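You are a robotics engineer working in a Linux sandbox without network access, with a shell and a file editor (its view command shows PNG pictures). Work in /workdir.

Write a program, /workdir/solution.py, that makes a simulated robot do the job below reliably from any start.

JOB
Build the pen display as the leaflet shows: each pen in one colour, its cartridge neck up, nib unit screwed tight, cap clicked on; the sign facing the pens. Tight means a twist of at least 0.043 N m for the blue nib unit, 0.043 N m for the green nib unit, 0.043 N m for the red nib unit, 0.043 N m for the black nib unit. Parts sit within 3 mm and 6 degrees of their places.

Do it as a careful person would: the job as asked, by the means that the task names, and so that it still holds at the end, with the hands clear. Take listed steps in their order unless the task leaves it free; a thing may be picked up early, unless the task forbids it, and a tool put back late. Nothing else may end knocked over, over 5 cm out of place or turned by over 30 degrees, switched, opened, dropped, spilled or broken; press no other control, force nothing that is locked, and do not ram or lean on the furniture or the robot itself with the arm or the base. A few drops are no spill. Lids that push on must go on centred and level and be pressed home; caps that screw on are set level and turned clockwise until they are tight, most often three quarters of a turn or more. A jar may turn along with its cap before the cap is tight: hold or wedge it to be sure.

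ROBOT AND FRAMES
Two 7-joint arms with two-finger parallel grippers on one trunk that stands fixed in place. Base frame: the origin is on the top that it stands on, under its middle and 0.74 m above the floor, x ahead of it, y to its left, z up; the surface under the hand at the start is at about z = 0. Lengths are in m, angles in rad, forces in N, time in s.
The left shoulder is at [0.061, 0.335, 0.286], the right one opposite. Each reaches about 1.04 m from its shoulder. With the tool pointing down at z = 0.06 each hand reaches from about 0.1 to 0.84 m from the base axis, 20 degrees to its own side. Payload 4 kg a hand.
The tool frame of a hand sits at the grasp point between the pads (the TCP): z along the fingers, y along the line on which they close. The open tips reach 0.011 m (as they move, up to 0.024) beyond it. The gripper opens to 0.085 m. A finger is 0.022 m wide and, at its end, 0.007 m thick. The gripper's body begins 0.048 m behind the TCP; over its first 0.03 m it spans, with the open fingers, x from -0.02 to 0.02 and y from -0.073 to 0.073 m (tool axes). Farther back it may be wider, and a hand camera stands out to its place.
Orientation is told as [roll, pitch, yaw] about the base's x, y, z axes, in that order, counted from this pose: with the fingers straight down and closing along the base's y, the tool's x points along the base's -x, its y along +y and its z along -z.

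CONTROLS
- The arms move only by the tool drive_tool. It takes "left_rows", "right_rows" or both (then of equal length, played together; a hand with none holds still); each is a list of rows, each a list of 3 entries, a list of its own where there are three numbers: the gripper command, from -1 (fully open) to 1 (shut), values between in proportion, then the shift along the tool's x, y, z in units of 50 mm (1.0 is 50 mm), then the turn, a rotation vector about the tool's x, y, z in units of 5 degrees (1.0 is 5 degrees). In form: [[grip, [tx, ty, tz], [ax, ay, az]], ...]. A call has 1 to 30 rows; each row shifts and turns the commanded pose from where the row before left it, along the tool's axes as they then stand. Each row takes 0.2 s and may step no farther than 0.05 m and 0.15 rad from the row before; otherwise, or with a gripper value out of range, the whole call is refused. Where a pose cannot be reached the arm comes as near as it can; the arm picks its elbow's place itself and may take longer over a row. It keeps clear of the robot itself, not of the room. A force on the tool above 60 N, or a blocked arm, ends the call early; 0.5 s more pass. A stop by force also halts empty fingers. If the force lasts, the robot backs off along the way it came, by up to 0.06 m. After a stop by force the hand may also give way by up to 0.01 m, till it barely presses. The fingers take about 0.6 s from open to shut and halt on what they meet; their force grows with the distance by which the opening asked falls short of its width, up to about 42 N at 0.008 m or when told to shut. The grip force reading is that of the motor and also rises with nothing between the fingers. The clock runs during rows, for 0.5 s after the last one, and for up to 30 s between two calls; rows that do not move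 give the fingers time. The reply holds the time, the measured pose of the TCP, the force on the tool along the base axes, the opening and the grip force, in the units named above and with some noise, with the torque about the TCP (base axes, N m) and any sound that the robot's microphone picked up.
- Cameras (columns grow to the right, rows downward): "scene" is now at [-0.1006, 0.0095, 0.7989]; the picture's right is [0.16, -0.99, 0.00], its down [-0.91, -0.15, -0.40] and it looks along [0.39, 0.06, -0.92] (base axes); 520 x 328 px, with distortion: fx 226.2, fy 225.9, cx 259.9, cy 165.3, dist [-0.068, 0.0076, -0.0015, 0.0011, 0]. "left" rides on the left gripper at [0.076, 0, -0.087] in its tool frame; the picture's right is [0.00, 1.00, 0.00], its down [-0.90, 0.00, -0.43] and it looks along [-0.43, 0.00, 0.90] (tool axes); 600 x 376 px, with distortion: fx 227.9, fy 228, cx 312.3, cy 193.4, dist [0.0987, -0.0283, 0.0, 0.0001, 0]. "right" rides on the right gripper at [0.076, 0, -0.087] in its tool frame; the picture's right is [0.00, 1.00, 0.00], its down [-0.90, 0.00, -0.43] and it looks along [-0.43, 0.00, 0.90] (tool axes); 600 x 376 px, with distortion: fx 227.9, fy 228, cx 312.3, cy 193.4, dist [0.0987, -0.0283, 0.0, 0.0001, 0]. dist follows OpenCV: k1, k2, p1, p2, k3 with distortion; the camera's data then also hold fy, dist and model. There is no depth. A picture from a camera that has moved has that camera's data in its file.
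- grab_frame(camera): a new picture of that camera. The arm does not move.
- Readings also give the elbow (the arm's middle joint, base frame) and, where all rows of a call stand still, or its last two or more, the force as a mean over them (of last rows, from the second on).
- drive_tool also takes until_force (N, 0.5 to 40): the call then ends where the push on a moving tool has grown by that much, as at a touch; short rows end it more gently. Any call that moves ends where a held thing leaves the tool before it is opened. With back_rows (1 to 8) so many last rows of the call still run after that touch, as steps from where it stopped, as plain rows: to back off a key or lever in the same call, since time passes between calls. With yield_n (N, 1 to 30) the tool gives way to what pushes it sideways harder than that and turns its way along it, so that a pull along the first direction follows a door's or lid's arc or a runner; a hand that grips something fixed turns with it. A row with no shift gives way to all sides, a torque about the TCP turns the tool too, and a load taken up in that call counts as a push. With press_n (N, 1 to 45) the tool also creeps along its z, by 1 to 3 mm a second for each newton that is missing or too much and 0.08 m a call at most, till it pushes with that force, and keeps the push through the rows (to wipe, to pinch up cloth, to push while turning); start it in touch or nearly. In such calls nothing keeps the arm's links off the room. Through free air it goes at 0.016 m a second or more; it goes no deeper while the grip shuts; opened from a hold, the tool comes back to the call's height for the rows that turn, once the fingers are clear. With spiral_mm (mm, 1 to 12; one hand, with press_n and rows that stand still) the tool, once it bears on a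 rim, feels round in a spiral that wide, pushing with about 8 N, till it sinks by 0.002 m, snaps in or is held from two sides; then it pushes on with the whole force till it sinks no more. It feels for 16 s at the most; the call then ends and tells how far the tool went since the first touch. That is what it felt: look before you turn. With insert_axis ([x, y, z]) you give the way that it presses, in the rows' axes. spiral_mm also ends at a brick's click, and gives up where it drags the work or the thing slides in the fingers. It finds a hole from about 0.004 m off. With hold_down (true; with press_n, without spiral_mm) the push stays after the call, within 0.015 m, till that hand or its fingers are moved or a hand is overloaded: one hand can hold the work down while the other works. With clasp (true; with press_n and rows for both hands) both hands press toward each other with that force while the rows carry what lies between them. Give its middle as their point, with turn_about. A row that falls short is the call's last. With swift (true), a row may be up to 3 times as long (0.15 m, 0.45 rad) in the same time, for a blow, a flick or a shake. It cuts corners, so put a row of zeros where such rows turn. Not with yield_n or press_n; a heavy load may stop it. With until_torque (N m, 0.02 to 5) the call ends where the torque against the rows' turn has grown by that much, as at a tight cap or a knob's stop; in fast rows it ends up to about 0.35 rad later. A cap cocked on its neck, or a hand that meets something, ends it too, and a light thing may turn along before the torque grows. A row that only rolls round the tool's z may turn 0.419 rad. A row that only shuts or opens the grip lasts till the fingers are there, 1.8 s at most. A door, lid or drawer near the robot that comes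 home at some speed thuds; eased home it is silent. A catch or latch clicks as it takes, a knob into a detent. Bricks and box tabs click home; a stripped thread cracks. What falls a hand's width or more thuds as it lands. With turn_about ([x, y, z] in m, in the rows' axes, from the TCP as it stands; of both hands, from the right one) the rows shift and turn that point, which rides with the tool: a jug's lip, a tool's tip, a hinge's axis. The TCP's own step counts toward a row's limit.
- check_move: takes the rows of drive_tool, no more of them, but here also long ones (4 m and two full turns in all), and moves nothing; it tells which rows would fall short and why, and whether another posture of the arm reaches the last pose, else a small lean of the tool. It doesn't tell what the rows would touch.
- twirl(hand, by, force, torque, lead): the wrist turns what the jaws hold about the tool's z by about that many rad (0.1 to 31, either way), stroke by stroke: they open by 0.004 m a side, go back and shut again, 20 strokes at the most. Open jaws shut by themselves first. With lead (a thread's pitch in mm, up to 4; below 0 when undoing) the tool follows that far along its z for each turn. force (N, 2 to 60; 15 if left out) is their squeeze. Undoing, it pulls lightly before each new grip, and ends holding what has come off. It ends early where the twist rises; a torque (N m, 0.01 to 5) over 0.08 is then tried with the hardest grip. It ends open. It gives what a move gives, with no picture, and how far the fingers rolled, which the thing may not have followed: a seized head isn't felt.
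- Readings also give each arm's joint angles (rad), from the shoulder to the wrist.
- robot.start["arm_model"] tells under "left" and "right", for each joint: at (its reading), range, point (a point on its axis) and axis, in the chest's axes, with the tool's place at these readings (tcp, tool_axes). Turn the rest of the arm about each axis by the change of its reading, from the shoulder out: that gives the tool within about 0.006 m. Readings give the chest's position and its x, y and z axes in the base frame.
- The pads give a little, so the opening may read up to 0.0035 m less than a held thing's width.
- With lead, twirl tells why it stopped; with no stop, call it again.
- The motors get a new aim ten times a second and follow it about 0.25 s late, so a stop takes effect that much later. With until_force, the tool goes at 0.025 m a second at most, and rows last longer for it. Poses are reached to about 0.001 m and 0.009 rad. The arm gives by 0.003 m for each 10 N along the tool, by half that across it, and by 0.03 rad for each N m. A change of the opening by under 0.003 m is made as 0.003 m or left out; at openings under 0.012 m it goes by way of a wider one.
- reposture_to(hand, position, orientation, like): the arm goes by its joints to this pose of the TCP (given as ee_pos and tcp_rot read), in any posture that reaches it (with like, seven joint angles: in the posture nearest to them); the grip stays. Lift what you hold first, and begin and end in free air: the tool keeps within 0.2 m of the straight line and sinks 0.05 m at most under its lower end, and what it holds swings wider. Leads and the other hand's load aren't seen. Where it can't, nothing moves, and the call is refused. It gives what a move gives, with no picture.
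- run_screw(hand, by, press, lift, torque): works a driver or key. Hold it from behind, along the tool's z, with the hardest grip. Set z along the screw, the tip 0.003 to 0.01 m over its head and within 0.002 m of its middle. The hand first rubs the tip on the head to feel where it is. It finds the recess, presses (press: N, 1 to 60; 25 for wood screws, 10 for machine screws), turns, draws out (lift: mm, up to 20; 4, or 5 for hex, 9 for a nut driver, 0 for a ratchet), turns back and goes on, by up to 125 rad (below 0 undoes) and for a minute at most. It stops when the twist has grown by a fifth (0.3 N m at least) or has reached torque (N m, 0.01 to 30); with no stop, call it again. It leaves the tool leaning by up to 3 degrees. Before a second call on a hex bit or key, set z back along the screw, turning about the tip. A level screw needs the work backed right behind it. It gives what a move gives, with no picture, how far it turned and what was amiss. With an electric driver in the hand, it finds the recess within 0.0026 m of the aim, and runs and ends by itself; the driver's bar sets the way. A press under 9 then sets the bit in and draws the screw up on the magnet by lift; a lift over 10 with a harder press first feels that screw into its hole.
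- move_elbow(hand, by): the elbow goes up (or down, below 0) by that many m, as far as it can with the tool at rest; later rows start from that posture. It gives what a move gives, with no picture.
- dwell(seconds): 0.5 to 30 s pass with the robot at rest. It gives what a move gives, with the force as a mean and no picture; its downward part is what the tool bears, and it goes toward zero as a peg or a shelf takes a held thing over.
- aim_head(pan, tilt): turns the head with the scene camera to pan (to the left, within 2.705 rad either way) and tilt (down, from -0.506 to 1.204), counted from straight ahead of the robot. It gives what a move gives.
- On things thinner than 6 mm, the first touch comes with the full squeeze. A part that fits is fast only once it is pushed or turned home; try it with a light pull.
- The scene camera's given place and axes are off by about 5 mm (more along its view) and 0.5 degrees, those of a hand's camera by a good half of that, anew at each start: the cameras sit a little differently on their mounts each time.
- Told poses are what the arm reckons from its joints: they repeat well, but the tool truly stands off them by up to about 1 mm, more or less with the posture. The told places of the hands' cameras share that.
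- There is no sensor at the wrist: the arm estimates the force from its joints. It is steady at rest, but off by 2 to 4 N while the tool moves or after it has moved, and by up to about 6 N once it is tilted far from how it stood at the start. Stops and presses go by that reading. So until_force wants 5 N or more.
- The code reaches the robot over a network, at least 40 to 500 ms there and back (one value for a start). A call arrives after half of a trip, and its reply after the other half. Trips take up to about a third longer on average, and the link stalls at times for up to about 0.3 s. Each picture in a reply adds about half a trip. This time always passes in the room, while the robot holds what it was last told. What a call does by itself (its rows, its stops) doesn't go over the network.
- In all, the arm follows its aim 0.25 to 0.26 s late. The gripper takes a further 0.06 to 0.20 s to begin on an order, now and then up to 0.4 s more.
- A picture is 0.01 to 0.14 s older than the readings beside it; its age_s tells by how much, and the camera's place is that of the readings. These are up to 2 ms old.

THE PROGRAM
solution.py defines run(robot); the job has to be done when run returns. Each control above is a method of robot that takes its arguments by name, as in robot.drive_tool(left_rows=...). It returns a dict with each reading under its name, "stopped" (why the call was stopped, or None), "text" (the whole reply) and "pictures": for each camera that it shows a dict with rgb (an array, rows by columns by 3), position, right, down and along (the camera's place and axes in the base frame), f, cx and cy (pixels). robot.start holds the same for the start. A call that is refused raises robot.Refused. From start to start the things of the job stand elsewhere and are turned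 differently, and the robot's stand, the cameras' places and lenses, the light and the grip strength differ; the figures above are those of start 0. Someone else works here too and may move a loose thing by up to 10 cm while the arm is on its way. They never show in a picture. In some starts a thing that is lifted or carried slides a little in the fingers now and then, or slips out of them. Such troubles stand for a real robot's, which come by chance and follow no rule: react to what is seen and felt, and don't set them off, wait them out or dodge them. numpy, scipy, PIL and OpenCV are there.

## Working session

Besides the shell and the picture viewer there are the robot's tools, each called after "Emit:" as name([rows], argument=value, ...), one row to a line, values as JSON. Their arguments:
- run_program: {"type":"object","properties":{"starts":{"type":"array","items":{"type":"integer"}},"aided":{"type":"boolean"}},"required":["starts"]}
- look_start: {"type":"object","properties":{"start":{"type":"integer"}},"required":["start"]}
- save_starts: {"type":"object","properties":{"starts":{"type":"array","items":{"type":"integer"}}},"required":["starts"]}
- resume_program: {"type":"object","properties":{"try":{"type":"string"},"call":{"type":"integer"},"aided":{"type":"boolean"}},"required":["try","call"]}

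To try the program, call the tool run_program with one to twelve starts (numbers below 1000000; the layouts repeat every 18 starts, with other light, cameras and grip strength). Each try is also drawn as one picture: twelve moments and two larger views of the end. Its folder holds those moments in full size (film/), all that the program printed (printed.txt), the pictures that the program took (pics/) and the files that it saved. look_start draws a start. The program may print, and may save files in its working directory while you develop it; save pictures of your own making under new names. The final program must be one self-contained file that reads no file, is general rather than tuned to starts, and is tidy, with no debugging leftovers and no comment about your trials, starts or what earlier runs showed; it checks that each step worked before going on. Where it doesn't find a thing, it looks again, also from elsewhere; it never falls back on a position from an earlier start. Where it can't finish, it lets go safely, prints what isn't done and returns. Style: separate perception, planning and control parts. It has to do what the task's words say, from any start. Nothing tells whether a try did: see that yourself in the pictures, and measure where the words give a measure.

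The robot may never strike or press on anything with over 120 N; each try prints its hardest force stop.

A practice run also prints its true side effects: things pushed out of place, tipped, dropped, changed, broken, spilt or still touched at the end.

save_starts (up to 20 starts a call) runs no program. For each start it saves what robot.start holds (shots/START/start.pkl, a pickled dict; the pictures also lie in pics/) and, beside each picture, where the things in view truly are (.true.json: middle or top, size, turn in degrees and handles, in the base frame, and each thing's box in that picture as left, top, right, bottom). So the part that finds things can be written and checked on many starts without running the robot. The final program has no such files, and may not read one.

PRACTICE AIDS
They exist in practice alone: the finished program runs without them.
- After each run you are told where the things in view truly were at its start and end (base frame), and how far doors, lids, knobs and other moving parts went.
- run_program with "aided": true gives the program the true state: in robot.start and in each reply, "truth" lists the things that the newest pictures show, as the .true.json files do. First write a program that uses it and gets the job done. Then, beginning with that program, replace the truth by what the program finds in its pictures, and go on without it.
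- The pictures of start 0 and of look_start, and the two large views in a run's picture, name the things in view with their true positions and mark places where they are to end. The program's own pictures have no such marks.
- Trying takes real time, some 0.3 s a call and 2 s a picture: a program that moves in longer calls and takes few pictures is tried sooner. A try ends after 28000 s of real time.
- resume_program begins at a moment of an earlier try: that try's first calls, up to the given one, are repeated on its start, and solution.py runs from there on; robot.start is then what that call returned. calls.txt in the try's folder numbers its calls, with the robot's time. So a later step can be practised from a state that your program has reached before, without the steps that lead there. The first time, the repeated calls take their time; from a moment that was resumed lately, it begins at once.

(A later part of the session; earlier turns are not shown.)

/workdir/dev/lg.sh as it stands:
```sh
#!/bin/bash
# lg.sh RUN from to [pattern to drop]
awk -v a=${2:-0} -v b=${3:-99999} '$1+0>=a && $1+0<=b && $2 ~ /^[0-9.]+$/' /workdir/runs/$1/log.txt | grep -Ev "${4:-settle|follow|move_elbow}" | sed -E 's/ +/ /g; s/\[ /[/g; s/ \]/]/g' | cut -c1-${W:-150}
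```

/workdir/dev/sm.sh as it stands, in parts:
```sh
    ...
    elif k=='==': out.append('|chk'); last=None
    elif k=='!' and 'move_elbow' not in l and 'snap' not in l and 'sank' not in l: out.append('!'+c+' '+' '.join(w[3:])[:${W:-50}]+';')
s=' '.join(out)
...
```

Emit:
run_program(starts=[53,43,55,45,46,54,56,57,60,62,59,68], aided=true)

```text
start 53: the program ran to its end; ended at 2413 s after 1444 calls; force stops 0; side effects: none; picture: runs/021_start53/film.png
truly, at the start (base frame, m): pen stand middle [0.303, -0.137, 0.015], turned -36.0 degrees; blue pen barrel middle [0.335, 0.105, 0.049], turned -90.0 degrees; blue ink cartridge middle [0.283, 0.155, 0.043], turned -90.0 degrees; green pen barrel middle [0.335, 0.205, 0.049], turned -90.0 degrees; red pen barrel middle [0.335, 0.055, 0.049], turned -90.0 degrees; red ink cartridge middle [0.283, 0.205, 0.043], turned -90.0 degrees; black pen barrel middle [0.335, 0.155, 0.049], turned -90.0 degrees; purple ink bottle middle [0.388, -0.45, 0.041], turned -90.0 degrees; orange ink bottle middle [0.388, -0.35, 0.041], turned -90.0 degrees; pen sign middle [0.393, 0.13, 0.061], turned -90.0 degrees; blue nib unit middle [0.368, -0.501, 0.018], turned 169.0 degrees; blue pen cap middle [0.404, -0.308, 0.021], turned -125.0 degrees; green nib unit middle [0.262, -0.318, 0.018], turned 48.0 degrees; green pen cap middle [0.296, -0.537, 0.009], turned 88.0 degrees; red nib unit middle [0.332, -0.412, 0.018], turned -40.0 degrees; red pen cap middle [0.372, -0.399, 0.021], turned -174.0 degrees
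truly, at the end (base frame, m): pen stand middle [0.303, -0.137, 0.015], turned -36.0 degrees; blue pen barrel middle [0.228, -0.119, 0.051], turned -96.0 degrees; green pen barrel middle [0.266, -0.147, 0.051], turned 22.0 degrees; red pen barrel middle [0.305, -0.176, 0.051], turned -98.0 degrees; black pen barrel middle [0.343, -0.204, 0.051], turned -99.0 degrees; purple ink bottle middle [0.251, -0.065, 0.037], turned 143.0 degrees; orange ink bottle middle [0.389, -0.166, 0.037], turned -35.0 degrees; pen sign middle [0.325, -0.107, 0.063], turned -36.0 degrees; blue nib unit middle [0.228, -0.119, 0.112], turned -17.0 degrees; blue pen cap middle [0.228, -0.119, 0.124], turned 98.0 degrees; green nib unit middle [0.266, -0.147, 0.112], turned -4.0 degrees; green pen cap middle [0.266, -0.147, 0.124], turned -95.0 degrees; red nib unit middle [0.305, -0.176, 0.112], turned -21.0 degrees; red pen cap middle [0.305, -0.176, 0.124], turned -26.0 degrees; black nib unit middle [0.343, -0.204, 0.112], turned -28.0 degrees; black pen cap middle [0.343, -0.204, 0.124], turned -53.0 degrees
The display is built.

start 43: the program ran to its end; ended at 2652 s after 1629 calls; force stops 0; side effects: none; picture: runs/021_start43/film.png
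truly, at the start (base frame, m): pen stand middle [0.337, -0.124, 0.015], turned 149.0 degrees; blue pen barrel middle [0.335, 0.105, 0.049], turned -90.0 degrees; green pen barrel middle [0.335, 0.205, 0.049], turned -90.0 degrees; red pen barrel middle [0.335, 0.055, 0.049], turned -90.0 degrees; red ink cartridge middle [0.283, 0.205, 0.043], turned -90.0 degrees; black pen barrel middle [0.335, 0.155, 0.049], turned -90.0 degrees; purple ink bottle middle [0.388, -0.45, 0.041], turned -90.0 degrees; orange ink bottle middle [0.383, -0.503, 0.041], turned -154.0 degrees; pen sign middle [0.393, 0.13, 0.061], turned -90.0 degrees; blue nib unit middle [0.399, -0.311, 0.018], turned 34.0 degrees; blue pen cap middle [0.384, -0.346, 0.021], turned -3.0 degrees; green nib unit middle [0.396, -0.399, 0.018], turned -18.0 degrees; green pen cap middle [0.225, -0.45, 0.009], turned -178.0 degrees; red nib unit middle [0.332, -0.514, 0.014], turned -94.0 degrees; red pen cap middle [0.232, -0.515, 0.009], turned 57.0 degrees; black nib unit middle [0.286, -0.504, 0.018], turned -91.0 degrees
truly, at the end (base frame, m): pen stand middle [0.337, -0.124, 0.015], turned 149.0 degrees; blue pen barrel middle [0.414, -0.136, 0.051], turned -93.0 degrees; green pen barrel middle [0.373, -0.111, 0.051], turned -154.0 degrees; red pen barrel middle [0.332, -0.086, 0.051], turned -93.0 degrees; black pen barrel middle [0.29, -0.062, 0.051], turned -94.0 degrees; purple ink bottle middle [0.396, -0.191, 0.037], turned -62.0 degrees; orange ink bottle middle [0.25, -0.104, 0.037], turned -154.0 degrees; pen sign middle [0.319, -0.152, 0.063], turned 149.0 degrees; blue nib unit middle [0.414, -0.136, 0.112], turned -23.0 degrees; blue pen cap middle [0.414, -0.136, 0.124], turned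 -128.0 degrees; green nib unit middle [0.373, -0.111, 0.112], turned -53.0 degrees; green pen cap middle [0.373, -0.111, 0.124], turned 169.0 degrees; red nib unit middle [0.332, -0.086, 0.112], turned -51.0 degrees; red pen cap middle [0.332, -0.086, 0.124], turned 74.0 degrees; black nib unit middle [0.29, -0.062, 0.112], turned -54.0 degrees; black pen cap middle [0.29, -0.062, 0.124], turned 133.0 degrees
The display is built.

start 55: the program ran to its end; ended at 2467 s after 1457 calls; force stops 0; side effects: none; picture: runs/021_start55/film.png
truly, at the start (base frame, m): pen stand middle [0.198, 0.124, 0.015], turned 5.0 degrees; blue pen barrel middle [0.235, 0.305, 0.049], turned -90.0 degrees; green pen barrel middle [0.235, 0.405, 0.049], turned -90.0 degrees; red pen barrel middle [0.235, 0.255, 0.049], turned -90.0 degrees; black pen barrel middle [0.235, 0.355, 0.049], turned -90.0 degrees; purple ink bottle middle [0.307, -0.211, 0.041], turned -153.0 degrees; orange ink bottle middle [0.357, -0.099, 0.016], turned 90.0 degrees; pen sign middle [0.293, 0.33, 0.061], turned -90.0 degrees; blue nib unit middle [0.317, -0.301, 0.018], turned 29.0 degrees; blue pen cap middle [0.191, -0.112, 0.021], turned 42.0 degrees; green nib unit middle [0.181, -0.258, 0.018], turned -128.0 degrees; green pen cap middle [0.159, -0.169, 0.021], turned 127.0 degrees; red nib unit middle [0.271, -0.063, 0.006], turned -127.0 degrees; red pen cap middle [0.275, -0.318, 0.017], turned -41.0 degrees; black nib unit middle [0.135, -0.266, 0.006], turned -161.0 degrees; black pen cap middle [0.273, -0.263, 0.021], turned 67.0 degrees
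truly, at the end (base frame, m): pen stand middle [0.198, 0.124, 0.015], turned 5.0 degrees; blue pen barrel middle [0.129, 0.088, 0.051], turned -117.0 degrees; green pen barrel middle [0.177, 0.092, 0.051], turned 122.0 degrees; red pen barrel middle [0.225, 0.096, 0.051], turned -58.0 degrees; black pen barrel middle [0.272, 0.1, 0.051], turned -58.0 degrees; purple ink bottle middle [0.11, 0.144, 0.037], turned -150.0 degrees; orange ink bottle middle [0.28, 0.157, 0.037], turned -124.0 degrees; pen sign middle [0.195, 0.159, 0.063], turned 4.0 degrees; blue nib unit middle [0.129, 0.088, 0.112], turned -35.0 degrees; blue pen cap middle [0.129, 0.088, 0.124], turned -70.0 degrees; green nib unit middle [0.177, 0.092, 0.112], turned 80.0 degrees; green pen cap middle [0.177, 0.092, 0.124], turned -58.0 degrees; red nib unit middle [0.225, 0.096, 0.112], turned 85.0 degrees; red pen cap middle [0.225, 0.096, 0.124], turned -49.0 degrees; black nib unit middle [0.272, 0.1, 0.112], turned -61.0 degrees; black pen cap middle [0.272, 0.1, 0.124], turned 14.0 degrees
The display is built.

start 45: the program ran to its end; ended at 4670 s after 1884 calls; force stops 0; side effects: none; picture: runs/021_start45/film.png
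truly, at the start (base frame, m): pen stand middle [0.25, 0.027, 0.015], turned 26.0 degrees; blue pen barrel middle [0.294, 0.249, 0.049], turned -94.0 degrees; green pen barrel middle [0.301, 0.348, 0.049], turned -94.0 degrees; red pen barrel middle [0.29, 0.199, 0.049], turned -94.0 degrees; red ink cartridge middle [0.249, 0.352, 0.043], turned -94.0 degrees; black pen barrel middle [0.297, 0.299, 0.049], turned -94.0 degrees; purple ink bottle middle [0.345, -0.232, 0.041], turned -28.0 degrees; orange ink bottle middle [0.359, -0.148, 0.041], turned -156.0 degrees; pen sign middle [0.353, 0.269, 0.061], turned -94.0 degrees; blue nib unit middle [0.174, -0.247, 0.006], turned 128.0 degrees; blue pen cap middle [0.268, -0.33, 0.021], turned -175.0 degrees; green nib unit middle [0.385, -0.289, 0.006], turned 12.0 degrees; green pen cap middle [0.154, -0.3, 0.009], turned -11.0 degrees; red nib unit middle [0.316, -0.281, 0.018], turned -120.0 degrees; red pen cap middle [0.245, -0.199, 0.021], turned 59.0 degrees; black nib unit middle [0.348, -0.323, 0.018], turned -14.0 degrees
truly, at the end (base frame, m): pen stand middle [0.25, 0.027, 0.015], turned 26.0 degrees; blue pen barrel middle [0.199, -0.031, 0.051], turned -97.0 degrees; green pen barrel middle [0.242, -0.01, 0.051], turned -94.0 degrees; green ink cartridge middle [0.242, -0.01, 0.071], turned 89.0 degrees; red pen barrel middle [0.285, 0.011, 0.051], turned -97.0 degrees; black pen barrel middle [0.328, 0.032, 0.051], turned -96.0 degrees; purple ink bottle middle [0.381, -0.06, 0.029], turned -178.0 degrees; orange ink bottle middle [0.315, -0.128, 0.041], turned -151.0 degrees; pen sign middle [0.353, 0.269, 0.061], turned -94.0 degrees; blue nib unit middle [0.199, -0.031, 0.112], turned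 101.0 degrees; blue pen cap middle [0.245, -0.317, 0.021], turned -169.0 degrees; green nib unit middle [0.393, -0.289, 0.006], turned 2.0 degrees; green pen cap middle [0.154, -0.3, 0.009], turned -11.0 degrees; red nib unit middle [0.285, 0.011, 0.112], turned -45.0 degrees; red pen cap middle [0.207, -0.19, 0.021], turned 65.0 degrees; black nib unit middle [0.328, 0.032, 0.112], turned -17.0 degrees
Not done: blue nib unit, green nib unit, red nib unit, black nib unit, blue cap, green cap, red cap, black cap, purple ink bottle, orange ink bottle, teal sign.

start 46: the program ran to its end; ended at 4745 s after 2309 calls; force stops 0; side effects: none; picture: runs/021_start46/film.png
truly, at the start (base frame, m): pen stand middle [0.345, -0.144, 0.015], turned -1.0 degrees; blue pen barrel middle [0.335, 0.155, 0.049], turned -90.0 degrees; green pen barrel middle [0.335, 0.255, 0.049], turned -90.0 degrees; red pen barrel middle [0.335, 0.105, 0.049], turned -90.0 degrees; red ink cartridge middle [0.283, 0.255, 0.043], turned -90.0 degrees; black pen barrel middle [0.335, 0.205, 0.049], turned -90.0 degrees; purple ink bottle middle [0.376, -0.51, 0.016], turned 1.0 degrees; orange ink bottle middle [0.398, -0.322, 0.041], turned 23.0 degrees; pen sign middle [0.393, 0.18, 0.061], turned -90.0 degrees; blue nib unit middle [0.27, -0.483, 0.006], turned 59.0 degrees; blue pen cap middle [0.33, -0.346, 0.021], turned -142.0 degrees; green nib unit middle [0.29, -0.232, 0.014], turned 110.0 degrees; green pen cap middle [0.31, -0.301, 0.021], turned -121.0 degrees; red nib unit middle [0.426, -0.219, 0.006], turned -121.0 degrees; red pen cap middle [0.299, -0.392, 0.021], turned -97.0 degrees; black nib unit middle [0.317, -0.457, 0.016], turned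 -132.0 degrees
truly, at the end (base frame, m): pen stand middle [0.345, -0.144, 0.015], turned -1.0 degrees; blue pen barrel middle [0.272, -0.172, 0.051], turned -63.0 degrees; green pen barrel middle [0.32, -0.173, 0.051], turned -124.0 degrees; red pen barrel middle [0.368, -0.174, 0.051], turned -64.0 degrees; black pen barrel middle [0.416, -0.176, 0.051], turned -61.0 degrees; purple ink bottle middle [0.26, -0.115, 0.037], turned 68.0 degrees; orange ink bottle middle [0.431, -0.118, 0.037], turned -157.0 degrees; pen sign middle [0.346, -0.109, 0.063], turned -1.0 degrees; blue nib unit middle [0.272, -0.172, 0.112], turned 130.0 degrees; blue pen cap middle [0.272, -0.172, 0.124], turned -49.0 degrees; green nib unit middle [0.32, -0.173, 0.112], turned -13.0 degrees; green pen cap middle [0.32, -0.173, 0.124], turned -80.0 degrees; red nib unit middle [0.368, -0.174, 0.112], turned -118.0 degrees; red pen cap middle [0.368, -0.174, 0.124], turned -53.0 degrees; black nib unit middle [0.416, -0.176, 0.112], turned -47.0 degrees; black pen cap middle [0.416, -0.176, 0.124], turned -74.0 degrees
The display is built.

start 54: the program ran to its end; ended at 2624 s after 1622 calls; force stops 0; side effects: none; picture: runs/021_start54/film.png
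truly, at the start (base frame, m): pen stand middle [0.296, -0.034, 0.015], turned -153.0 degrees; blue pen barrel middle [0.335, 0.205, 0.049], turned -90.0 degrees; blue ink cartridge middle [0.283, 0.255, 0.043], turned -90.0 degrees; green pen barrel middle [0.335, 0.305, 0.049], turned -90.0 degrees; green ink cartridge middle [0.283, 0.155, 0.043], turned -90.0 degrees; red pen barrel middle [0.335, 0.155, 0.049], turned -90.0 degrees; red ink cartridge middle [0.283, 0.305, 0.043], turned -90.0 degrees; black pen barrel middle [0.335, 0.255, 0.049], turned -90.0 degrees; black ink cartridge middle [0.283, 0.205, 0.043], turned -90.0 degrees; purple ink bottle middle [0.358, -0.313, 0.041], turned 37.0 degrees; orange ink bottle middle [0.402, -0.251, 0.041], turned -131.0 degrees; pen sign middle [0.393, 0.23, 0.061], turned -90.0 degrees; blue nib unit middle [0.219, -0.221, 0.006], turned -37.0 degrees; blue pen cap middle [0.326, -0.129, 0.009], turned 128.0 degrees; green nib unit middle [0.246, -0.311, 0.014], turned -150.0 degrees; green pen cap middle [0.304, -0.331, 0.021], turned 115.0 degrees
truly, at the end (base frame, m): pen stand middle [0.296, -0.034, 0.015], turned -153.0 degrees; blue pen barrel middle [0.347, 0.025, 0.051], turned -96.0 degrees; green pen barrel middle [0.304, 0.003, 0.051], turned -96.0 degrees; red pen barrel middle [0.262, -0.018, 0.051], turned -95.0 degrees; black pen barrel middle [0.219, -0.04, 0.051], turned -95.0 degrees; purple ink bottle middle [0.384, -0.02, 0.037], turned 35.0 degrees; orange ink bottle middle [0.233, -0.096, 0.037], turned -164.0 degrees; pen sign middle [0.312, -0.065, 0.063], turned -153.0 degrees; blue nib unit middle [0.347, 0.025, 0.112], turned -52.0 degrees; blue pen cap middle [0.347, 0.025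, 0.124], turned -168.0 degrees; green nib unit middle [0.304, 0.003, 0.112], turned 24.0 degrees; green pen cap middle [0.304, 0.003, 0.124], turned -18.0 degrees; red nib unit middle [0.262, -0.018, 0.112], turned -17.0 degrees; red pen cap middle [0.262, -0.018, 0.124], turned -50.0 degrees; black nib unit middle [0.219, -0.04, 0.112], turned 35.0 degrees; black pen cap middle [0.219, -0.04, 0.124], turned 126.0 degrees
The display is built.

start 56: the program ran to its end; ended at 2530 s after 1443 calls; force stops 0; side effects: none; picture: runs/021_start56/film.png
truly, at the start (base frame, m): pen stand middle [0.224, -0.131, 0.015], turned 14.0 degrees; blue pen barrel middle [0.285, 0.105, 0.049], turned -90.0 degrees; blue ink cartridge middle [0.233, 0.155, 0.043], turned -90.0 degrees; green pen barrel middle [0.285, 0.205, 0.049], turned -90.0 degrees; green ink cartridge middle [0.233, 0.055, 0.043], turned -90.0 degrees; red pen barrel middle [0.285, 0.055, 0.049], turned -90.0 degrees; red ink cartridge middle [0.233, 0.205, 0.043], turned -90.0 degrees; black pen barrel middle [0.285, 0.155, 0.049], turned -90.0 degrees; black ink cartridge middle [0.233, 0.105, 0.043], turned -90.0 degrees; purple ink bottle middle [0.346, -0.435, 0.041], turned -80.0 degrees; orange ink bottle middle [0.338, -0.35, 0.041], turned -90.0 degrees; pen sign middle [0.343, 0.13, 0.061], turned -90.0 degrees; blue nib unit middle [0.359, -0.525, 0.006], turned -111.0 degrees; blue pen cap middle [0.285, -0.375, 0.036], turned 90.0 degrees; green nib unit middle [0.374, -0.284, 0.006], turned -65.0 degrees; green pen cap middle [0.306, -0.307, 0.021], turned 62.0 degrees
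truly, at the end (base frame, m): pen stand middle [0.224, -0.131, 0.015], turned 14.0 degrees; blue pen barrel middle [0.161, -0.177, 0.051], turned -109.0 degrees; green pen barrel middle [0.208, -0.166, 0.051], turned -108.0 degrees; red pen barrel middle [0.255, -0.155, 0.051], turned -108.0 degrees; black pen barrel middle [0.301, -0.144, 0.051], turned -108.0 degrees; purple ink bottle middle [0.136, -0.125, 0.037], turned 118.0 degrees; orange ink bottle middle [0.301, -0.085, 0.037], turned 78.0 degrees; pen sign middle [0.215, -0.098, 0.063], turned 14.0 degrees; blue nib unit middle [0.161, -0.177, 0.112], turned 23.0 degrees; blue pen cap middle [0.161, -0.177, 0.124], turned -73.0 degrees; green nib unit middle [0.208, -0.166, 0.112], turned -26.0 degrees; green pen cap middle [0.208, -0.166, 0.124], turned -24.0 degrees; red nib unit middle [0.255, -0.155, 0.112], turned -149.0 degrees; red pen cap middle [0.255, -0.155, 0.124], turned -65.0 degrees; black nib unit middle [0.301, -0.144, 0.112], turned 18.0 degrees; black pen cap middle [0.301, -0.144, 0.124], turned -8.0 degrees
The display is built.

start 57: the program ran to its end; ended at 2633 s after 1464 calls; force stops 0; side effects: none; picture: runs/021_start57/film.png
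truly, at the start (base frame, m): pen stand middle [0.288, -0.171, 0.015], turned -1.0 degrees; blue pen barrel middle [0.335, 0.055, 0.049], turned -90.0 degrees; blue ink cartridge middle [0.283, 0.105, 0.043], turned -90.0 degrees; green pen barrel middle [0.335, 0.155, 0.049], turned -90.0 degrees; red pen barrel middle [0.335, 0.005, 0.049], turned -90.0 degrees; red ink cartridge middle [0.283, 0.155, 0.043], turned -90.0 degrees; black pen barrel middle [0.335, 0.105, 0.049], turned -90.0 degrees; purple ink bottle middle [0.268, -0.552, 0.041], turned -152.0 degrees; orange ink bottle middle [0.383, -0.365, 0.041], turned -103.0 degrees; pen sign middle [0.393, 0.08, 0.061], turned -90.0 degrees; blue nib unit middle [0.351, -0.313, 0.006], turned -131.0 degrees; blue pen cap middle [0.32, -0.417, 0.021], turned 145.0 degrees; green nib unit middle [0.299, -0.461, 0.018], turned -136.0 degrees; green pen cap middle [0.335, -0.375, 0.036], turned 90.0 degrees; red nib unit middle [0.234, -0.37, 0.011], turned -75.0 degrees; red pen cap middle [0.341, -0.569, 0.016], turned -127.0 degrees
truly, at the end (base frame, m): pen stand middle [0.288, -0.171, 0.015], turned -1.0 degrees; blue pen barrel middle [0.216, -0.2, 0.051], turned -62.0 degrees; green pen barrel middle [0.264, -0.2, 0.051], turned -63.0 degrees; red pen barrel middle [0.312, -0.201, 0.051], turned -124.0 degrees; black pen barrel middle [0.359, -0.202, 0.051], turned -122.0 degrees; purple ink bottle middle [0.203, -0.143, 0.037], turned 87.0 degrees; orange ink bottle middle [0.374, -0.145, 0.037], turned 52.0 degrees; pen sign middle [0.288, -0.136, 0.063], turned -1.0 degrees; blue nib unit middle [0.216, -0.2, 0.112], turned 46.0 degrees; blue pen cap middle [0.216, -0.2, 0.124], turned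 -46.0 degrees; green nib unit middle [0.264, -0.2, 0.112], turned -85.0 degrees; green pen cap middle [0.264, -0.2, 0.124], turned -30.0 degrees; red nib unit middle [0.312, -0.201, 0.112], turned 4.0 degrees; red pen cap middle [0.312, -0.201, 0.124], turned -78.0 degrees; black nib unit middle [0.359, -0.202, 0.112], turned -19.0 degrees; black pen cap middle [0.359, -0.202, 0.124], turned -136.0 degrees
The display is built.

start 60: the program ran to its end; ended at 2702 s after 1511 calls; force stops 0; side effects: none; picture: runs/021_start60/film.png
truly, at the start (base frame, m): pen stand middle [0.273, -0.141, 0.015], turned -25.0 degrees; blue pen barrel middle [0.335, 0.105, 0.049], turned -90.0 degrees; blue ink cartridge middle [0.283, 0.155, 0.043], turned -90.0 degrees; green pen barrel middle [0.335, 0.205, 0.049], turned -90.0 degrees; green ink cartridge middle [0.283, 0.055, 0.043], turned -90.0 degrees; red pen barrel middle [0.335, 0.055, 0.049], turned -90.0 degrees; red ink cartridge middle [0.283, 0.205, 0.043], turned -90.0 degrees; black pen barrel middle [0.335, 0.155, 0.049], turned -90.0 degrees; black ink cartridge middle [0.283, 0.105, 0.043], turned -90.0 degrees; purple ink bottle middle [0.405, -0.548, 0.016], turned -180.0 degrees; orange ink bottle middle [0.414, -0.327, 0.041], turned -132.0 degrees; pen sign middle [0.393, 0.13, 0.061], turned -90.0 degrees; blue nib unit middle [0.364, -0.359, 0.018], turned 103.0 degrees; blue pen cap middle [0.386, -0.402, 0.021], turned -45.0 degrees; green nib unit middle [0.218, -0.426, 0.006], turned -20.0 degrees; green pen cap middle [0.387, -0.256, 0.009], turned -151.0 degrees
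truly, at the end (base frame, m): pen stand middle [0.273, -0.141, 0.015], turned -25.0 degrees; blue pen barrel middle [0.195, -0.138, 0.051], turned -88.0 degrees; green pen barrel middle [0.238, -0.158, 0.051], turned -148.0 degrees; red pen barrel middle [0.282, -0.178, 0.051], turned -87.0 degrees; black pen barrel middle [0.326, -0.198, 0.051], turned -87.0 degrees; purple ink bottle middle [0.207, -0.082, 0.037], turned 39.0 degrees; orange ink bottle middle [0.362, -0.152, 0.037], turned 143.0 degrees; pen sign middle [0.288, -0.11, 0.063], turned -25.0 degrees; blue nib unit middle [0.195, -0.138, 0.112], turned -39.0 degrees; blue pen cap middle [0.195, -0.138, 0.124], turned -59.0 degrees; green nib unit middle [0.238, -0.158, 0.112], turned 38.0 degrees; green pen cap middle [0.238, -0.158, 0.124], turned -11.0 degrees; red nib unit middle [0.282, -0.178, 0.112], turned -77.0 degrees; red pen cap middle [0.282, -0.178, 0.124], turned -42.0 degrees; black nib unit middle [0.326, -0.198, 0.112], turned 45.0 degrees; black pen cap middle [0.326, -0.198, 0.124], turned -151.0 degrees
The display is built.

start 62: the program ran to its end; ended at 2678 s after 1576 calls; force stops 0; side effects: none; picture: runs/021_start62/film.png
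truly, at the start (base frame, m): pen stand middle [0.319, -0.027, 0.015], turned 25.0 degrees; blue pen barrel middle [0.335, 0.205, 0.049], turned -90.0 degrees; blue ink cartridge middle [0.283, 0.255, 0.043], turned -90.0 degrees; green pen barrel middle [0.335, 0.305, 0.049], turned -90.0 degrees; green ink cartridge middle [0.283, 0.155, 0.043], turned -90.0 degrees; red pen barrel middle [0.335, 0.155, 0.049], turned -90.0 degrees; red ink cartridge middle [0.283, 0.305, 0.043], turned -90.0 degrees; black pen barrel middle [0.335, 0.255, 0.049], turned -90.0 degrees; black ink cartridge middle [0.283, 0.205, 0.043], turned -90.0 degrees; purple ink bottle middle [0.405, -0.459, 0.016], turned 1.0 degrees; orange ink bottle middle [0.464, -0.263, 0.016], turned 91.0 degrees; pen sign middle [0.393, 0.23, 0.061], turned -90.0 degrees; blue nib unit middle [0.233, -0.346, 0.006], turned -42.0 degrees; blue pen cap middle [0.303, -0.276, 0.021], turned -23.0 degrees; green nib unit middle [0.338, -0.177, 0.012], turned 138.0 degrees; green pen cap middle [0.384, -0.321, 0.021], turned 87.0 degrees
truly, at the end (base frame, m): pen stand middle [0.319, -0.027, 0.015], turned 25.0 degrees; blue pen barrel middle [0.266, -0.085, 0.051], turned -98.0 degrees; green pen barrel middle [0.31, -0.065, 0.051], turned -98.0 degrees; red pen barrel middle [0.354, -0.045, 0.051], turned -98.0 degrees; black pen barrel middle [0.397, -0.025, 0.051], turned -97.0 degrees; purple ink bottle middle [0.23, -0.038, 0.037], turned -141.0 degrees; orange ink bottle middle [0.385, 0.034, 0.037], turned -124.0 degrees; pen sign middle [0.305, 0.007, 0.063], turned 25.0 degrees; blue nib unit middle [0.266, -0.085, 0.112], turned 130.0 degrees; blue pen cap middle [0.266, -0.085, 0.124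], turned -49.0 degrees; green nib unit middle [0.31, -0.065, 0.112], turned -18.0 degrees; green pen cap middle [0.31, -0.065, 0.124], turned -38.0 degrees; red nib unit middle [0.354, -0.045, 0.112], turned 158.0 degrees; red pen cap middle [0.354, -0.045, 0.124], turned 143.0 degrees; black nib unit middle [0.397, -0.025, 0.112], turned -59.0 degrees; black pen cap middle [0.397, -0.025, 0.124], turned 8.0 degrees
The display is built.

start 59: the program ran to its end; ended at 2932 s after 1461 calls; force stops 0; side effects: none; picture: runs/021_start59/film.png
truly, at the start (base frame, m): pen stand middle [0.277, -0.066, 0.015], turned 16.0 degrees; blue pen barrel middle [0.335, 0.155, 0.049], turned -90.0 degrees; green pen barrel middle [0.335, 0.255, 0.049], turned -90.0 degrees; red pen barrel middle [0.335, 0.105, 0.049], turned -90.0 degrees; black pen barrel middle [0.335, 0.205, 0.049], turned -90.0 degrees; purple ink bottle middle [0.388, -0.4, 0.041], turned -90.0 degrees; orange ink bottle middle [0.388, -0.3, 0.041], turned -90.0 degrees; pen sign middle [0.393, 0.18, 0.061], turned -90.0 degrees; blue nib unit middle [0.393, -0.506, 0.006], turned -64.0 degrees; blue pen cap middle [0.301, -0.305, 0.021], turned 72.0 degrees; green nib unit middle [0.242, -0.455, 0.006], turned -112.0 degrees; green pen cap middle [0.373, -0.354, 0.021], turned -69.0 degrees; red nib unit middle [0.255, -0.212, 0.006], turned 139.0 degrees; red pen cap middle [0.407, -0.345, 0.021], turned 175.0 degrees; black nib unit middle [0.366, -0.204, 0.006], turned -127.0 degrees; black pen cap middle [0.23, -0.419, 0.009], turned -138.0 degrees
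truly, at the end (base frame, m): pen stand middle [0.277, -0.066, 0.015], turned 16.0 degrees; blue pen barrel middle [0.216, -0.114, 0.051], turned -108.0 degrees; green pen barrel middle [0.262, -0.101, 0.051], turned -107.0 degrees; red pen barrel middle [0.308, -0.089, 0.051], turned -107.0 degrees; black pen barrel middle [0.354, -0.076, 0.051], turned -108.0 degrees; purple ink bottle middle [0.188, -0.063, 0.037], turned -45.0 degrees; orange ink bottle middle [0.352, -0.016, 0.037], turned 75.0 degrees; pen sign middle [0.268, -0.032, 0.063], turned 16.0 degrees; blue nib unit middle [0.216, -0.114, 0.112], turned -32.0 degrees; blue pen cap middle [0.216, -0.114, 0.124], turned 60.0 degrees; green nib unit middle [0.262, -0.101, 0.112], turned 46.0 degrees; green pen cap middle [0.262, -0.101, 0.124], turned -29.0 degrees; red nib unit middle [0.308, -0.089, 0.112], turned 151.0 degrees; red pen cap middle [0.308, -0.089, 0.124], turned -33.0 degrees; black nib unit middle [0.354, -0.076, 0.112], turned -68.0 degrees; black pen cap middle [0.354, -0.076, 0.124], turned 151.0 degrees
The display is built.

start 68: the program ran to its end; ended at 2429 s after 1381 calls; force stops 0; side effects: none; picture: runs/021_start68/film.png
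truly, at the start (base frame, m): pen stand middle [0.335, -0.135, 0.015], turned -90.0 degrees; blue pen barrel middle [0.335, 0.105, 0.049], turned -90.0 degrees; blue ink cartridge middle [0.283, 0.155, 0.043], turned -90.0 degrees; green pen barrel middle [0.335, 0.205, 0.049], turned -90.0 degrees; green ink cartridge middle [0.283, 0.055, 0.043], turned -90.0 degrees; red pen barrel middle [0.335, 0.055, 0.049], turned -90.0 degrees; red ink cartridge middle [0.283, 0.205, 0.043], turned -90.0 degrees; black pen barrel middle [0.335, 0.155, 0.049], turned -90.0 degrees; black ink cartridge middle [0.283, 0.105, 0.043], turned -90.0 degrees; purple ink bottle middle [0.412, -0.444, 0.041], turned -84.0 degrees; orange ink bottle middle [0.471, -0.314, 0.016], turned -87.0 degrees; pen sign middle [0.393, 0.13, 0.061], turned -90.0 degrees; blue nib unit middle [0.348, -0.415, 0.018], turned -19.0 degrees; blue pen cap middle [0.273, -0.385, 0.021], turned 33.0 degrees; green nib unit middle [0.423, -0.36, 0.014], turned 19.0 degrees; green pen cap middle [0.353, -0.522, 0.016], turned -123.0 degrees
truly, at the end (base frame, m): pen stand middle [0.335, -0.135, 0.015], turned -90.0 degrees; blue pen barrel middle [0.305, -0.063, 0.051], turned -92.0 degrees; green pen barrel middle [0.305, -0.111, 0.051], turned -93.0 degrees; red pen barrel middle [0.305, -0.159, 0.051], turned -93.0 degrees; black pen barrel middle [0.305, -0.207, 0.051], turned -93.0 degrees; purple ink bottle middle [0.363, -0.049, 0.037], turned -83.0 degrees; orange ink bottle middle [0.362, -0.22, 0.037], turned -60.0 degrees; pen sign middle [0.371, -0.136, 0.063], turned -90.0 degrees; blue nib unit middle [0.305, -0.063, 0.112], turned -54.0 degrees; blue pen cap middle [0.305, -0.063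, 0.124], turned -21.0 degrees; green nib unit middle [0.305, -0.111, 0.112], turned -16.0 degrees; green pen cap middle [0.305, -0.111, 0.124], turned -49.0 degrees; red nib unit middle [0.305, -0.159, 0.112], turned -56.0 degrees; red pen cap middle [0.305, -0.159, 0.124], turned -15.0 degrees; black nib unit middle [0.305, -0.207, 0.112], turned 79.0 degrees; black pen cap middle [0.305, -0.207, 0.124], turned 165.0 degrees
The display is built.
```

```bash
cd /workdir/dev; sed -i "s/elif k=='!' and 'move_elbow' not in l/elif k=='board': out.append('BOARD'+c)\n    elif k=='!' and 'check' not in l and 'reposture' not in l and 'move_elbow' not in l/" sm.sh; for r in 45 46; do echo "== $r"; W=40 ./sm.sh 021_start$r; done; W=150 ./lg.sh 021_start45 600 2000 'settle|move_elbow|follow|==|check|reposture' | grep -E "green nib|board|drag|PRINT" | head -60
```

```text
== 45
. . . . |chk . . . . |chk . |550 red.N T~1.25 iilttt |632 blu.N BOARD648 Tiiilttt |761 gre.N T(pur.I) <820 was not where it had been seen.> BOARD833 BOARD867 R906 R946 R989 <1038 called for another approach.> <1070 was not where it had been seen.> R1090 R1146 <1194 called for another approach.> <1225 was not where it had been seen.> R1247 <1296 called for another approach.> <1327 was not where it had been seen.> <1340 called for another approach.>* R1401 R1441 R1483 R1526 R1568 R1625 <1660 called for another approach.> <1692 was not where it had been seen.> R1730 R1773 R1815 <1849 called for another approach.> <1881 was not where it had been seen.> <1883 done: blue nib unit, green nib unit, red nib unit, black nib unit, blu>
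== 46
. . . . |chk . . . . |chk |480 blu.N Tiiilllllllllllll <596 did not go in.> illllllttt . |728 gre.N BOARD744 TTiilttt |868 red.N P887 R923 R958 R994 R1031 P1068 R1105 R1142 R1177 R1213 R1247 R1283 R1320 R1357 R1395 R1432 R1466 R1501 R1537 R1571 R1607 R1640 Tiilttt |chk . |1830 bla.C Tiillp |1914 blu.C T~0.74 Tiilp . |chk . . |chk |2251 tea.S Tikkl |chk <2309 display is built.>
 648 1173.3 board right 11.20 [21.11 -21.32 0.] [20.3 -21. -0.2]
 801 1540.6 confirm green nib unit 2 0.23 False at [392.9 -289.26 6.48] tilt 101 err [-0.1 -0.26 -0.52] tt 98
 820 1566.5 found green nib unit 0.43 at [393.93 -289.18 7.93] tilt 106 err [0.93 -0.18 0.93] tt 98
 820 1566.5 PRINT Setback: the green nib unit was not where it had been seen.
 833 1613.8 board right 11.20 [-37.1 14.96 0.] [-36.9 14.5 0.]
 854 1644.6 found green nib unit 0.64 at [393.8 -289.54 6.29] tilt 104 err [-0.2 0.46 0.29] tt 100
 867 1691.2 board right 11.20 [-22.84 19.45 0.] [-23.3 20.3 0.]
 888 1721.9 found green nib unit 0.47 at [393.41 -289.67 6.26] tilt 102 err [-0.59 0.33 0.26] tt 100
 900 1770.0 confirm green nib unit 2 0.45 True at [392.27 -289.77 6.59] tilt 104 err [-1.73 0.23 0.59] tt 100
 906 1808.8 drag green nib unit left True 27.96 [-4. -0.04 -0.] False [0.69 -0.25 3.63]
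 929 1843.8 found green nib unit 0.62 at [393.68 -289.49 5.77] tilt 104 err [-0.32 0.51 -0.23] tt 100
 940 1894.0 confirm green nib unit 2 0.39 True at [392.46 -289.52 6.86] tilt 103 err [-1.54 0.48 0.86] tt 100
 946 1932.5 drag green nib unit left True 28.38 [-4. -0.08 -0.] False [-1.09 0.16 5.08]
 971 1970.5 found green nib unit 0.61 at [393.78 -289.6 5.71] tilt 103 err [-0.22 0.4 -0.29] tt 100
 983 2025.6 confirm green nib unit 2 0.51 True at [390.73 -287.35 7.96] tilt 103 err [-3.27 2.65 1.96] tt 100
 989 2062.9 drag green nib unit left True 18.85 [-7.96 -0.83 -0.] False [-0.11 -0.27 4.88]
1027 2115.5 found green nib unit 0.63 at [393.79 -289.72 5.65] tilt 102 err [-0.21 0.28 -0.35] tt 100
1038 2168.0 confirm green nib unit 2 0.51 True at [391.42 -287.9 7.19] tilt 104 err [-2.58 2.1 1.19] tt 100
1038 2168.0 PRINT Setback: the green nib unit called for another approach.
1051 2219.6 confirm green nib unit 2 0.26 False at [391.98 -285.25 25.69] tilt 0 err [-2.02 4.75 19.69] tt 100
1070 2247.5 found green nib unit 0.56 at [393.77 -289.46 5.85] tilt 103 err [-0.23 0.54 -0.15] tt 100
1070 2247.5 PRINT Setback: the green nib unit was not where it had been seen.
1083 2304.5 confirm green nib unit 2 0.55 True at [390.98 -288.41 7.26] tilt 104 err [-3.02 1.59 1.26] tt 100
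1090 2338.2 drag green nib unit left True 19.80 [-7.94 -1.01 -0.] False [-2.02 0.39 3.84]
1128 2390.3 found green nib unit 0.56 at [393.94 -289.44 5.81] tilt 103 err [-0.06 -0.44 -0.19] tt 99
1139 2437.9 confirm green nib unit 2 0.56 True at [390.59 -288.3 7.62] tilt 102 err [-3.41 0.7 1.62] tt 99
1146 2478.2 drag green nib unit left True 20.40 [-7.94 -0.98 -0.] False [0.4 -0.77 4.31]
1183 2527.7 found green nib unit 0.58 at [393.85 -289.69 6.06] tilt 103 err [-0.15 -0.69 0.06] tt 99
1194 2579.9 confirm green nib unit 2 0.49 True at [391.45 -287.85 7.5] tilt 103 err [-2.55 1.15 1.5] tt 99
1194 2579.9 PRINT Setback: the green nib unit called for another approach.
1207 2632.6 confirm green nib unit 2 0.25 False at [391.91 -280.79 26.] tilt 1 err [-2.09 8.21 20.] tt 99
1225 2658.7 found green nib unit 0.49 at [394.11 -289.36 5.76] tilt 102 err [0.11 -0.36 -0.24] tt 99
1225 2658.7 PRINT Setback: the green nib unit was not where it had been seen.
1239 2717.2 confirm green nib unit 2 0.54 True at [387.62 -287.07 9.51] tilt 102 err [-6.38 1.93 3.51] tt 99
1247 2754.5 drag green nib unit left True 15.43 [-7.91 -1.21 -0.] False [-0.16 0.33 4.99]
1285 2804.8 found green nib unit 0.50 at [393.78 -289.67 6.34] tilt 101 err [-0.22 -0.67 0.34] tt 99
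1296 2853.6 confirm green nib unit 2 0.51 True at [391.31 -287.95 7.5] tilt 102 err [-2.69 1.05 1.5] tt 99
1296 2853.6 PRINT Setback: the green nib unit called for another approach.
1309 2905.7 confirm green nib unit 2 0.25 False at [394.17 -289.61 6.3] tilt 102 err [0.17 -0.61 0.3] tt 99
1327 2930.7 found green nib unit 0.44 at [393.93 -289.3 5.95] tilt 103 err [-0.07 -0.3 -0.05] tt 99
1327 2930.7 PRINT Setback: the green nib unit was not where it had been seen.
1340 2988.6 confirm green nib unit 2 0.56 True at [389.8 -287.73 8.19] tilt 103 err [-4.2 1.27 2.19] tt 99
1340 2988.6 PRINT Setback: the green nib unit called for another approach.
1353 3039.8 confirm green nib unit 2 0.37 True at [393.74 -290.05 5.85] tilt 104 err [-0.26 -1.05 -0.15] tt 99
1353 3039.8 PRINT Setback: the green nib unit called for another approach.
1365 3092.0 confirm green nib unit 2 0.53 True at [390.66 -288.62 8.26] tilt 102 err [-3.34 0.38 2.26] tt 99
1365 3092.0 PRINT Setback: the green nib unit called for another approach.
1379 3142.3 confirm green nib unit 2 0.33 True at [393.48 -289.25 6.45] tilt 103 err [-0.52 -0.25 0.45] tt 99
1379 3142.3 PRINT Setback: the green nib unit called for another approach.
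1394 3227.8 confirm green nib unit 2 0.44 True at [392.45 -289.91 6.48] tilt 103 err [-1.55 -0.91 0.48] tt 99
1401 3272.3 drag green nib unit left True 29.15 [-4. -0.1 -0.] False [0.02 0.76 4.58]
1423 3307.4 found green nib unit 0.44 at [394. -289.35 5.94] tilt 103 err [0. -0.35 -0.06] tt 99
1434 3356.8 confirm green nib unit 2 0.38 True at [392.62 -289.37 6.82] tilt 102 err [-1.38 -0.37 0.82] tt 99
1441 3397.0 drag green nib unit left True 31.07 [-4. -0.08 -0.] False [0.96 0.14 3.84]
1465 3434.1 found green nib unit 0.45 at [393.81 -289.17 6.08] tilt 102 err [-0.19 -0.17 0.08] tt 99
1476 3484.1 confirm green nib unit 2 0.37 True at [392.68 -288.99 7.1] tilt 102 err [-1.32 0.01 1.1] tt 99
1483 3524.2 drag green nib unit left True 34.89 [-4. -0.03 -0.] False [-0.19 0.21 4.05]
1508 3560.4 found green nib unit 0.44 at [393.55 -289.3 6.27] tilt 101 err [-0.45 -0.3 0.27] tt 99
1519 3611.2 confirm green nib unit 2 0.38 True at [392.63 -289.24 6.58] tilt 101 err [-1.37 -0.24 0.58] tt 99
1526 3655.4 drag green nib unit left True 30.09 [-4. 0.02 -0.] False [-0.64 -0.62 4.79]
```

```bash
cd /workdir/dev; for r in 53 43 55 54 56 57 60 62 59 68; do echo "== $r $(tail -1 ../runs/021_start$r/log.txt)"; W=40 ./sm.sh 021_start$r; done
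```

```text
== 53 1444 2412.8 real 3184.39 cpu 133.30
|153 bla.B Til sp . |230 gre.B Til sp . |chk . . . . |chk |502 blu.N Tiiiillllttt . . |785 gre.N TTiiilttt |chk . . |1089 blu.C Tiillp |1175 bla.C <1187 called for another approach.> T~0.16 iillp |chk . |1328 ora.I Til sp |chk |1381 tea.S Tikkl |chk <1444 display is built.>
== 43 1629 2652.1 real 3573.88 cpu 158.79
. . . . |chk . . . . |chk |476 red.N Tiil !549 left twirl the grip shut on nothing ['he; t <550 did not come tight.> . |631 gre.N TTiiilttt |755 blu.N T~0.33 iilllttt . |chk . |1039 red.C T~1.24 iillp |1122 blu.C Tiillp |1209 bla.C T~0.85 iilp |chk |1305 ora.I Ti <1344 the left hand did not get hold of the orange ink bottle.> i <1367 the left hand did not get hold of the orange ink bottle.> i <1394 the left hand did not get hold of the orange ink bottle.> i <1417 the left hand did not get hold of the orange ink bottle.> i <1440 the left hand did not get hold of the orange ink bottle.> . . |chk |1572 tea.S Tikl |chk <1629 display is built.>
== 55 1457 2467.3 real 3327.64 cpu 171.55
. . . . |chk . . . . |chk . . |636 blu.N TTiilttt |738 bla.N BOARD756 P790 <825 called for another approach.> Tiilttt |chk . . . . |chk . . |chk |1405 tea.S Tikl |chk <1457 display is built.>
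== 54 1622 2623.7 real 3562.19 cpu 159.33
. |192 blu.B Til sp |229 bla.B Tiil sp <282 did not go in.> il sp <306 did not go in.> iil . |chk . . . |506 red.c Tiiil |chk |591 red.N Tiiilttt . |766 blu.N Tiiiilttt |883 bla.N P898 R934 TTiilttt |chk . . |1237 bla.C TTiilp |1345 red.C TTiilp |chk . . |chk |1562 tea.S Tikkl |chk <1622 display is built.>
== 56 1443 2530.3 real 3288.61 cpu 155.88
|150 bla.B Til sp . |225 red.B Til sp . |chk . . . . |chk |481 bla.N Ti <527 could not be looked at.>* illttt |573 gre.N TTiilttt |677 red.N BOARD693 |712 blu.N Tiillttt |797 red.N <809 called for another approach.> Tiilttt |chk . . |1058 bla.C TTiilp |1163 red.C T~0.17 Tiilp |chk . . |chk |1383 tea.S Tikl |chk <1443 display is built.>
== 57 1464 2632.8 real 3365.00 cpu 149.02
. . . . |chk . . . . |chk . . . |776 red.N TTiilttt |chk . . . |1111 bla.C T !1138 right drive_tool stopped in row 6 (right; <1138 slipped out of the fingers.> Tillp |chk |1235 ora.I T !1252 right drive_tool stopped in row 5 (right; <1252 slipped out of the fingers.> . . |chk |1400 tea.S Tikkl |chk <1464 display is built.>
== 60 1511 2702.2 real 3491.28 cpu 143.78
. . |225 blu.B Tiiil . |chk |352 gre.c Tiiil . . . |chk . . |713 blu.N <743 was not where it had been seen.> Tiiilttt |839 bla.N T~0.28 iilttt |chk . |1010 gre.C T~1.38 iillp . |1186 bla.C BOARD1205 Tiilp |chk . . |chk |1450 tea.S Tikl |chk <1511 display is built.>
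== 62 1576 2677.9 real 3517.58 cpu 195.78
. . |226 gre.B Til sp . |chk . . . . |chk . |556 blu.N TiTiiilllllttt |702 red.N TTiilttt |803 bla.N P821 <869 was not where it had been seen.>* Tiilttt |chk . . . . |chk |1350 pur.I Tiiil |1433 ora.I Tiil sp |chk |1519 tea.S Tikkl |chk <1576 display is built.>
== 59 1461 2932.0 real 3754.48 cpu 159.74
|154 red.B Til sp |193 gre.B Til sp |230 bla.B Til sp . |chk . |358 gre.c Till . |433 red.c Till |chk . . . |729 gre.N T(bla.C) Tiilttt |chk . |930 gre.C T(pur.I) |950 blu.C . |1033 red.C T(ora.I) |1056 blu.C . |1145 blu.C TTiilp |chk . . |chk |1365 tea.S Tikkkkkkkkk <1423 did not go in.> ikl |chk <1461 display is built.>
== 68 1381 2428.7 real 3298.77 cpu 150.54
. . . |264 bla.B Til sp |chk . . . . |chk . . . |724 bla.N T~0.08 iilttt |chk . |900 bla.C R920 Tiilp . . |chk . |1239 ora.I Tiil sp |chk |1320 tea.S Tikkkl |chk <1381 display is built.>
```

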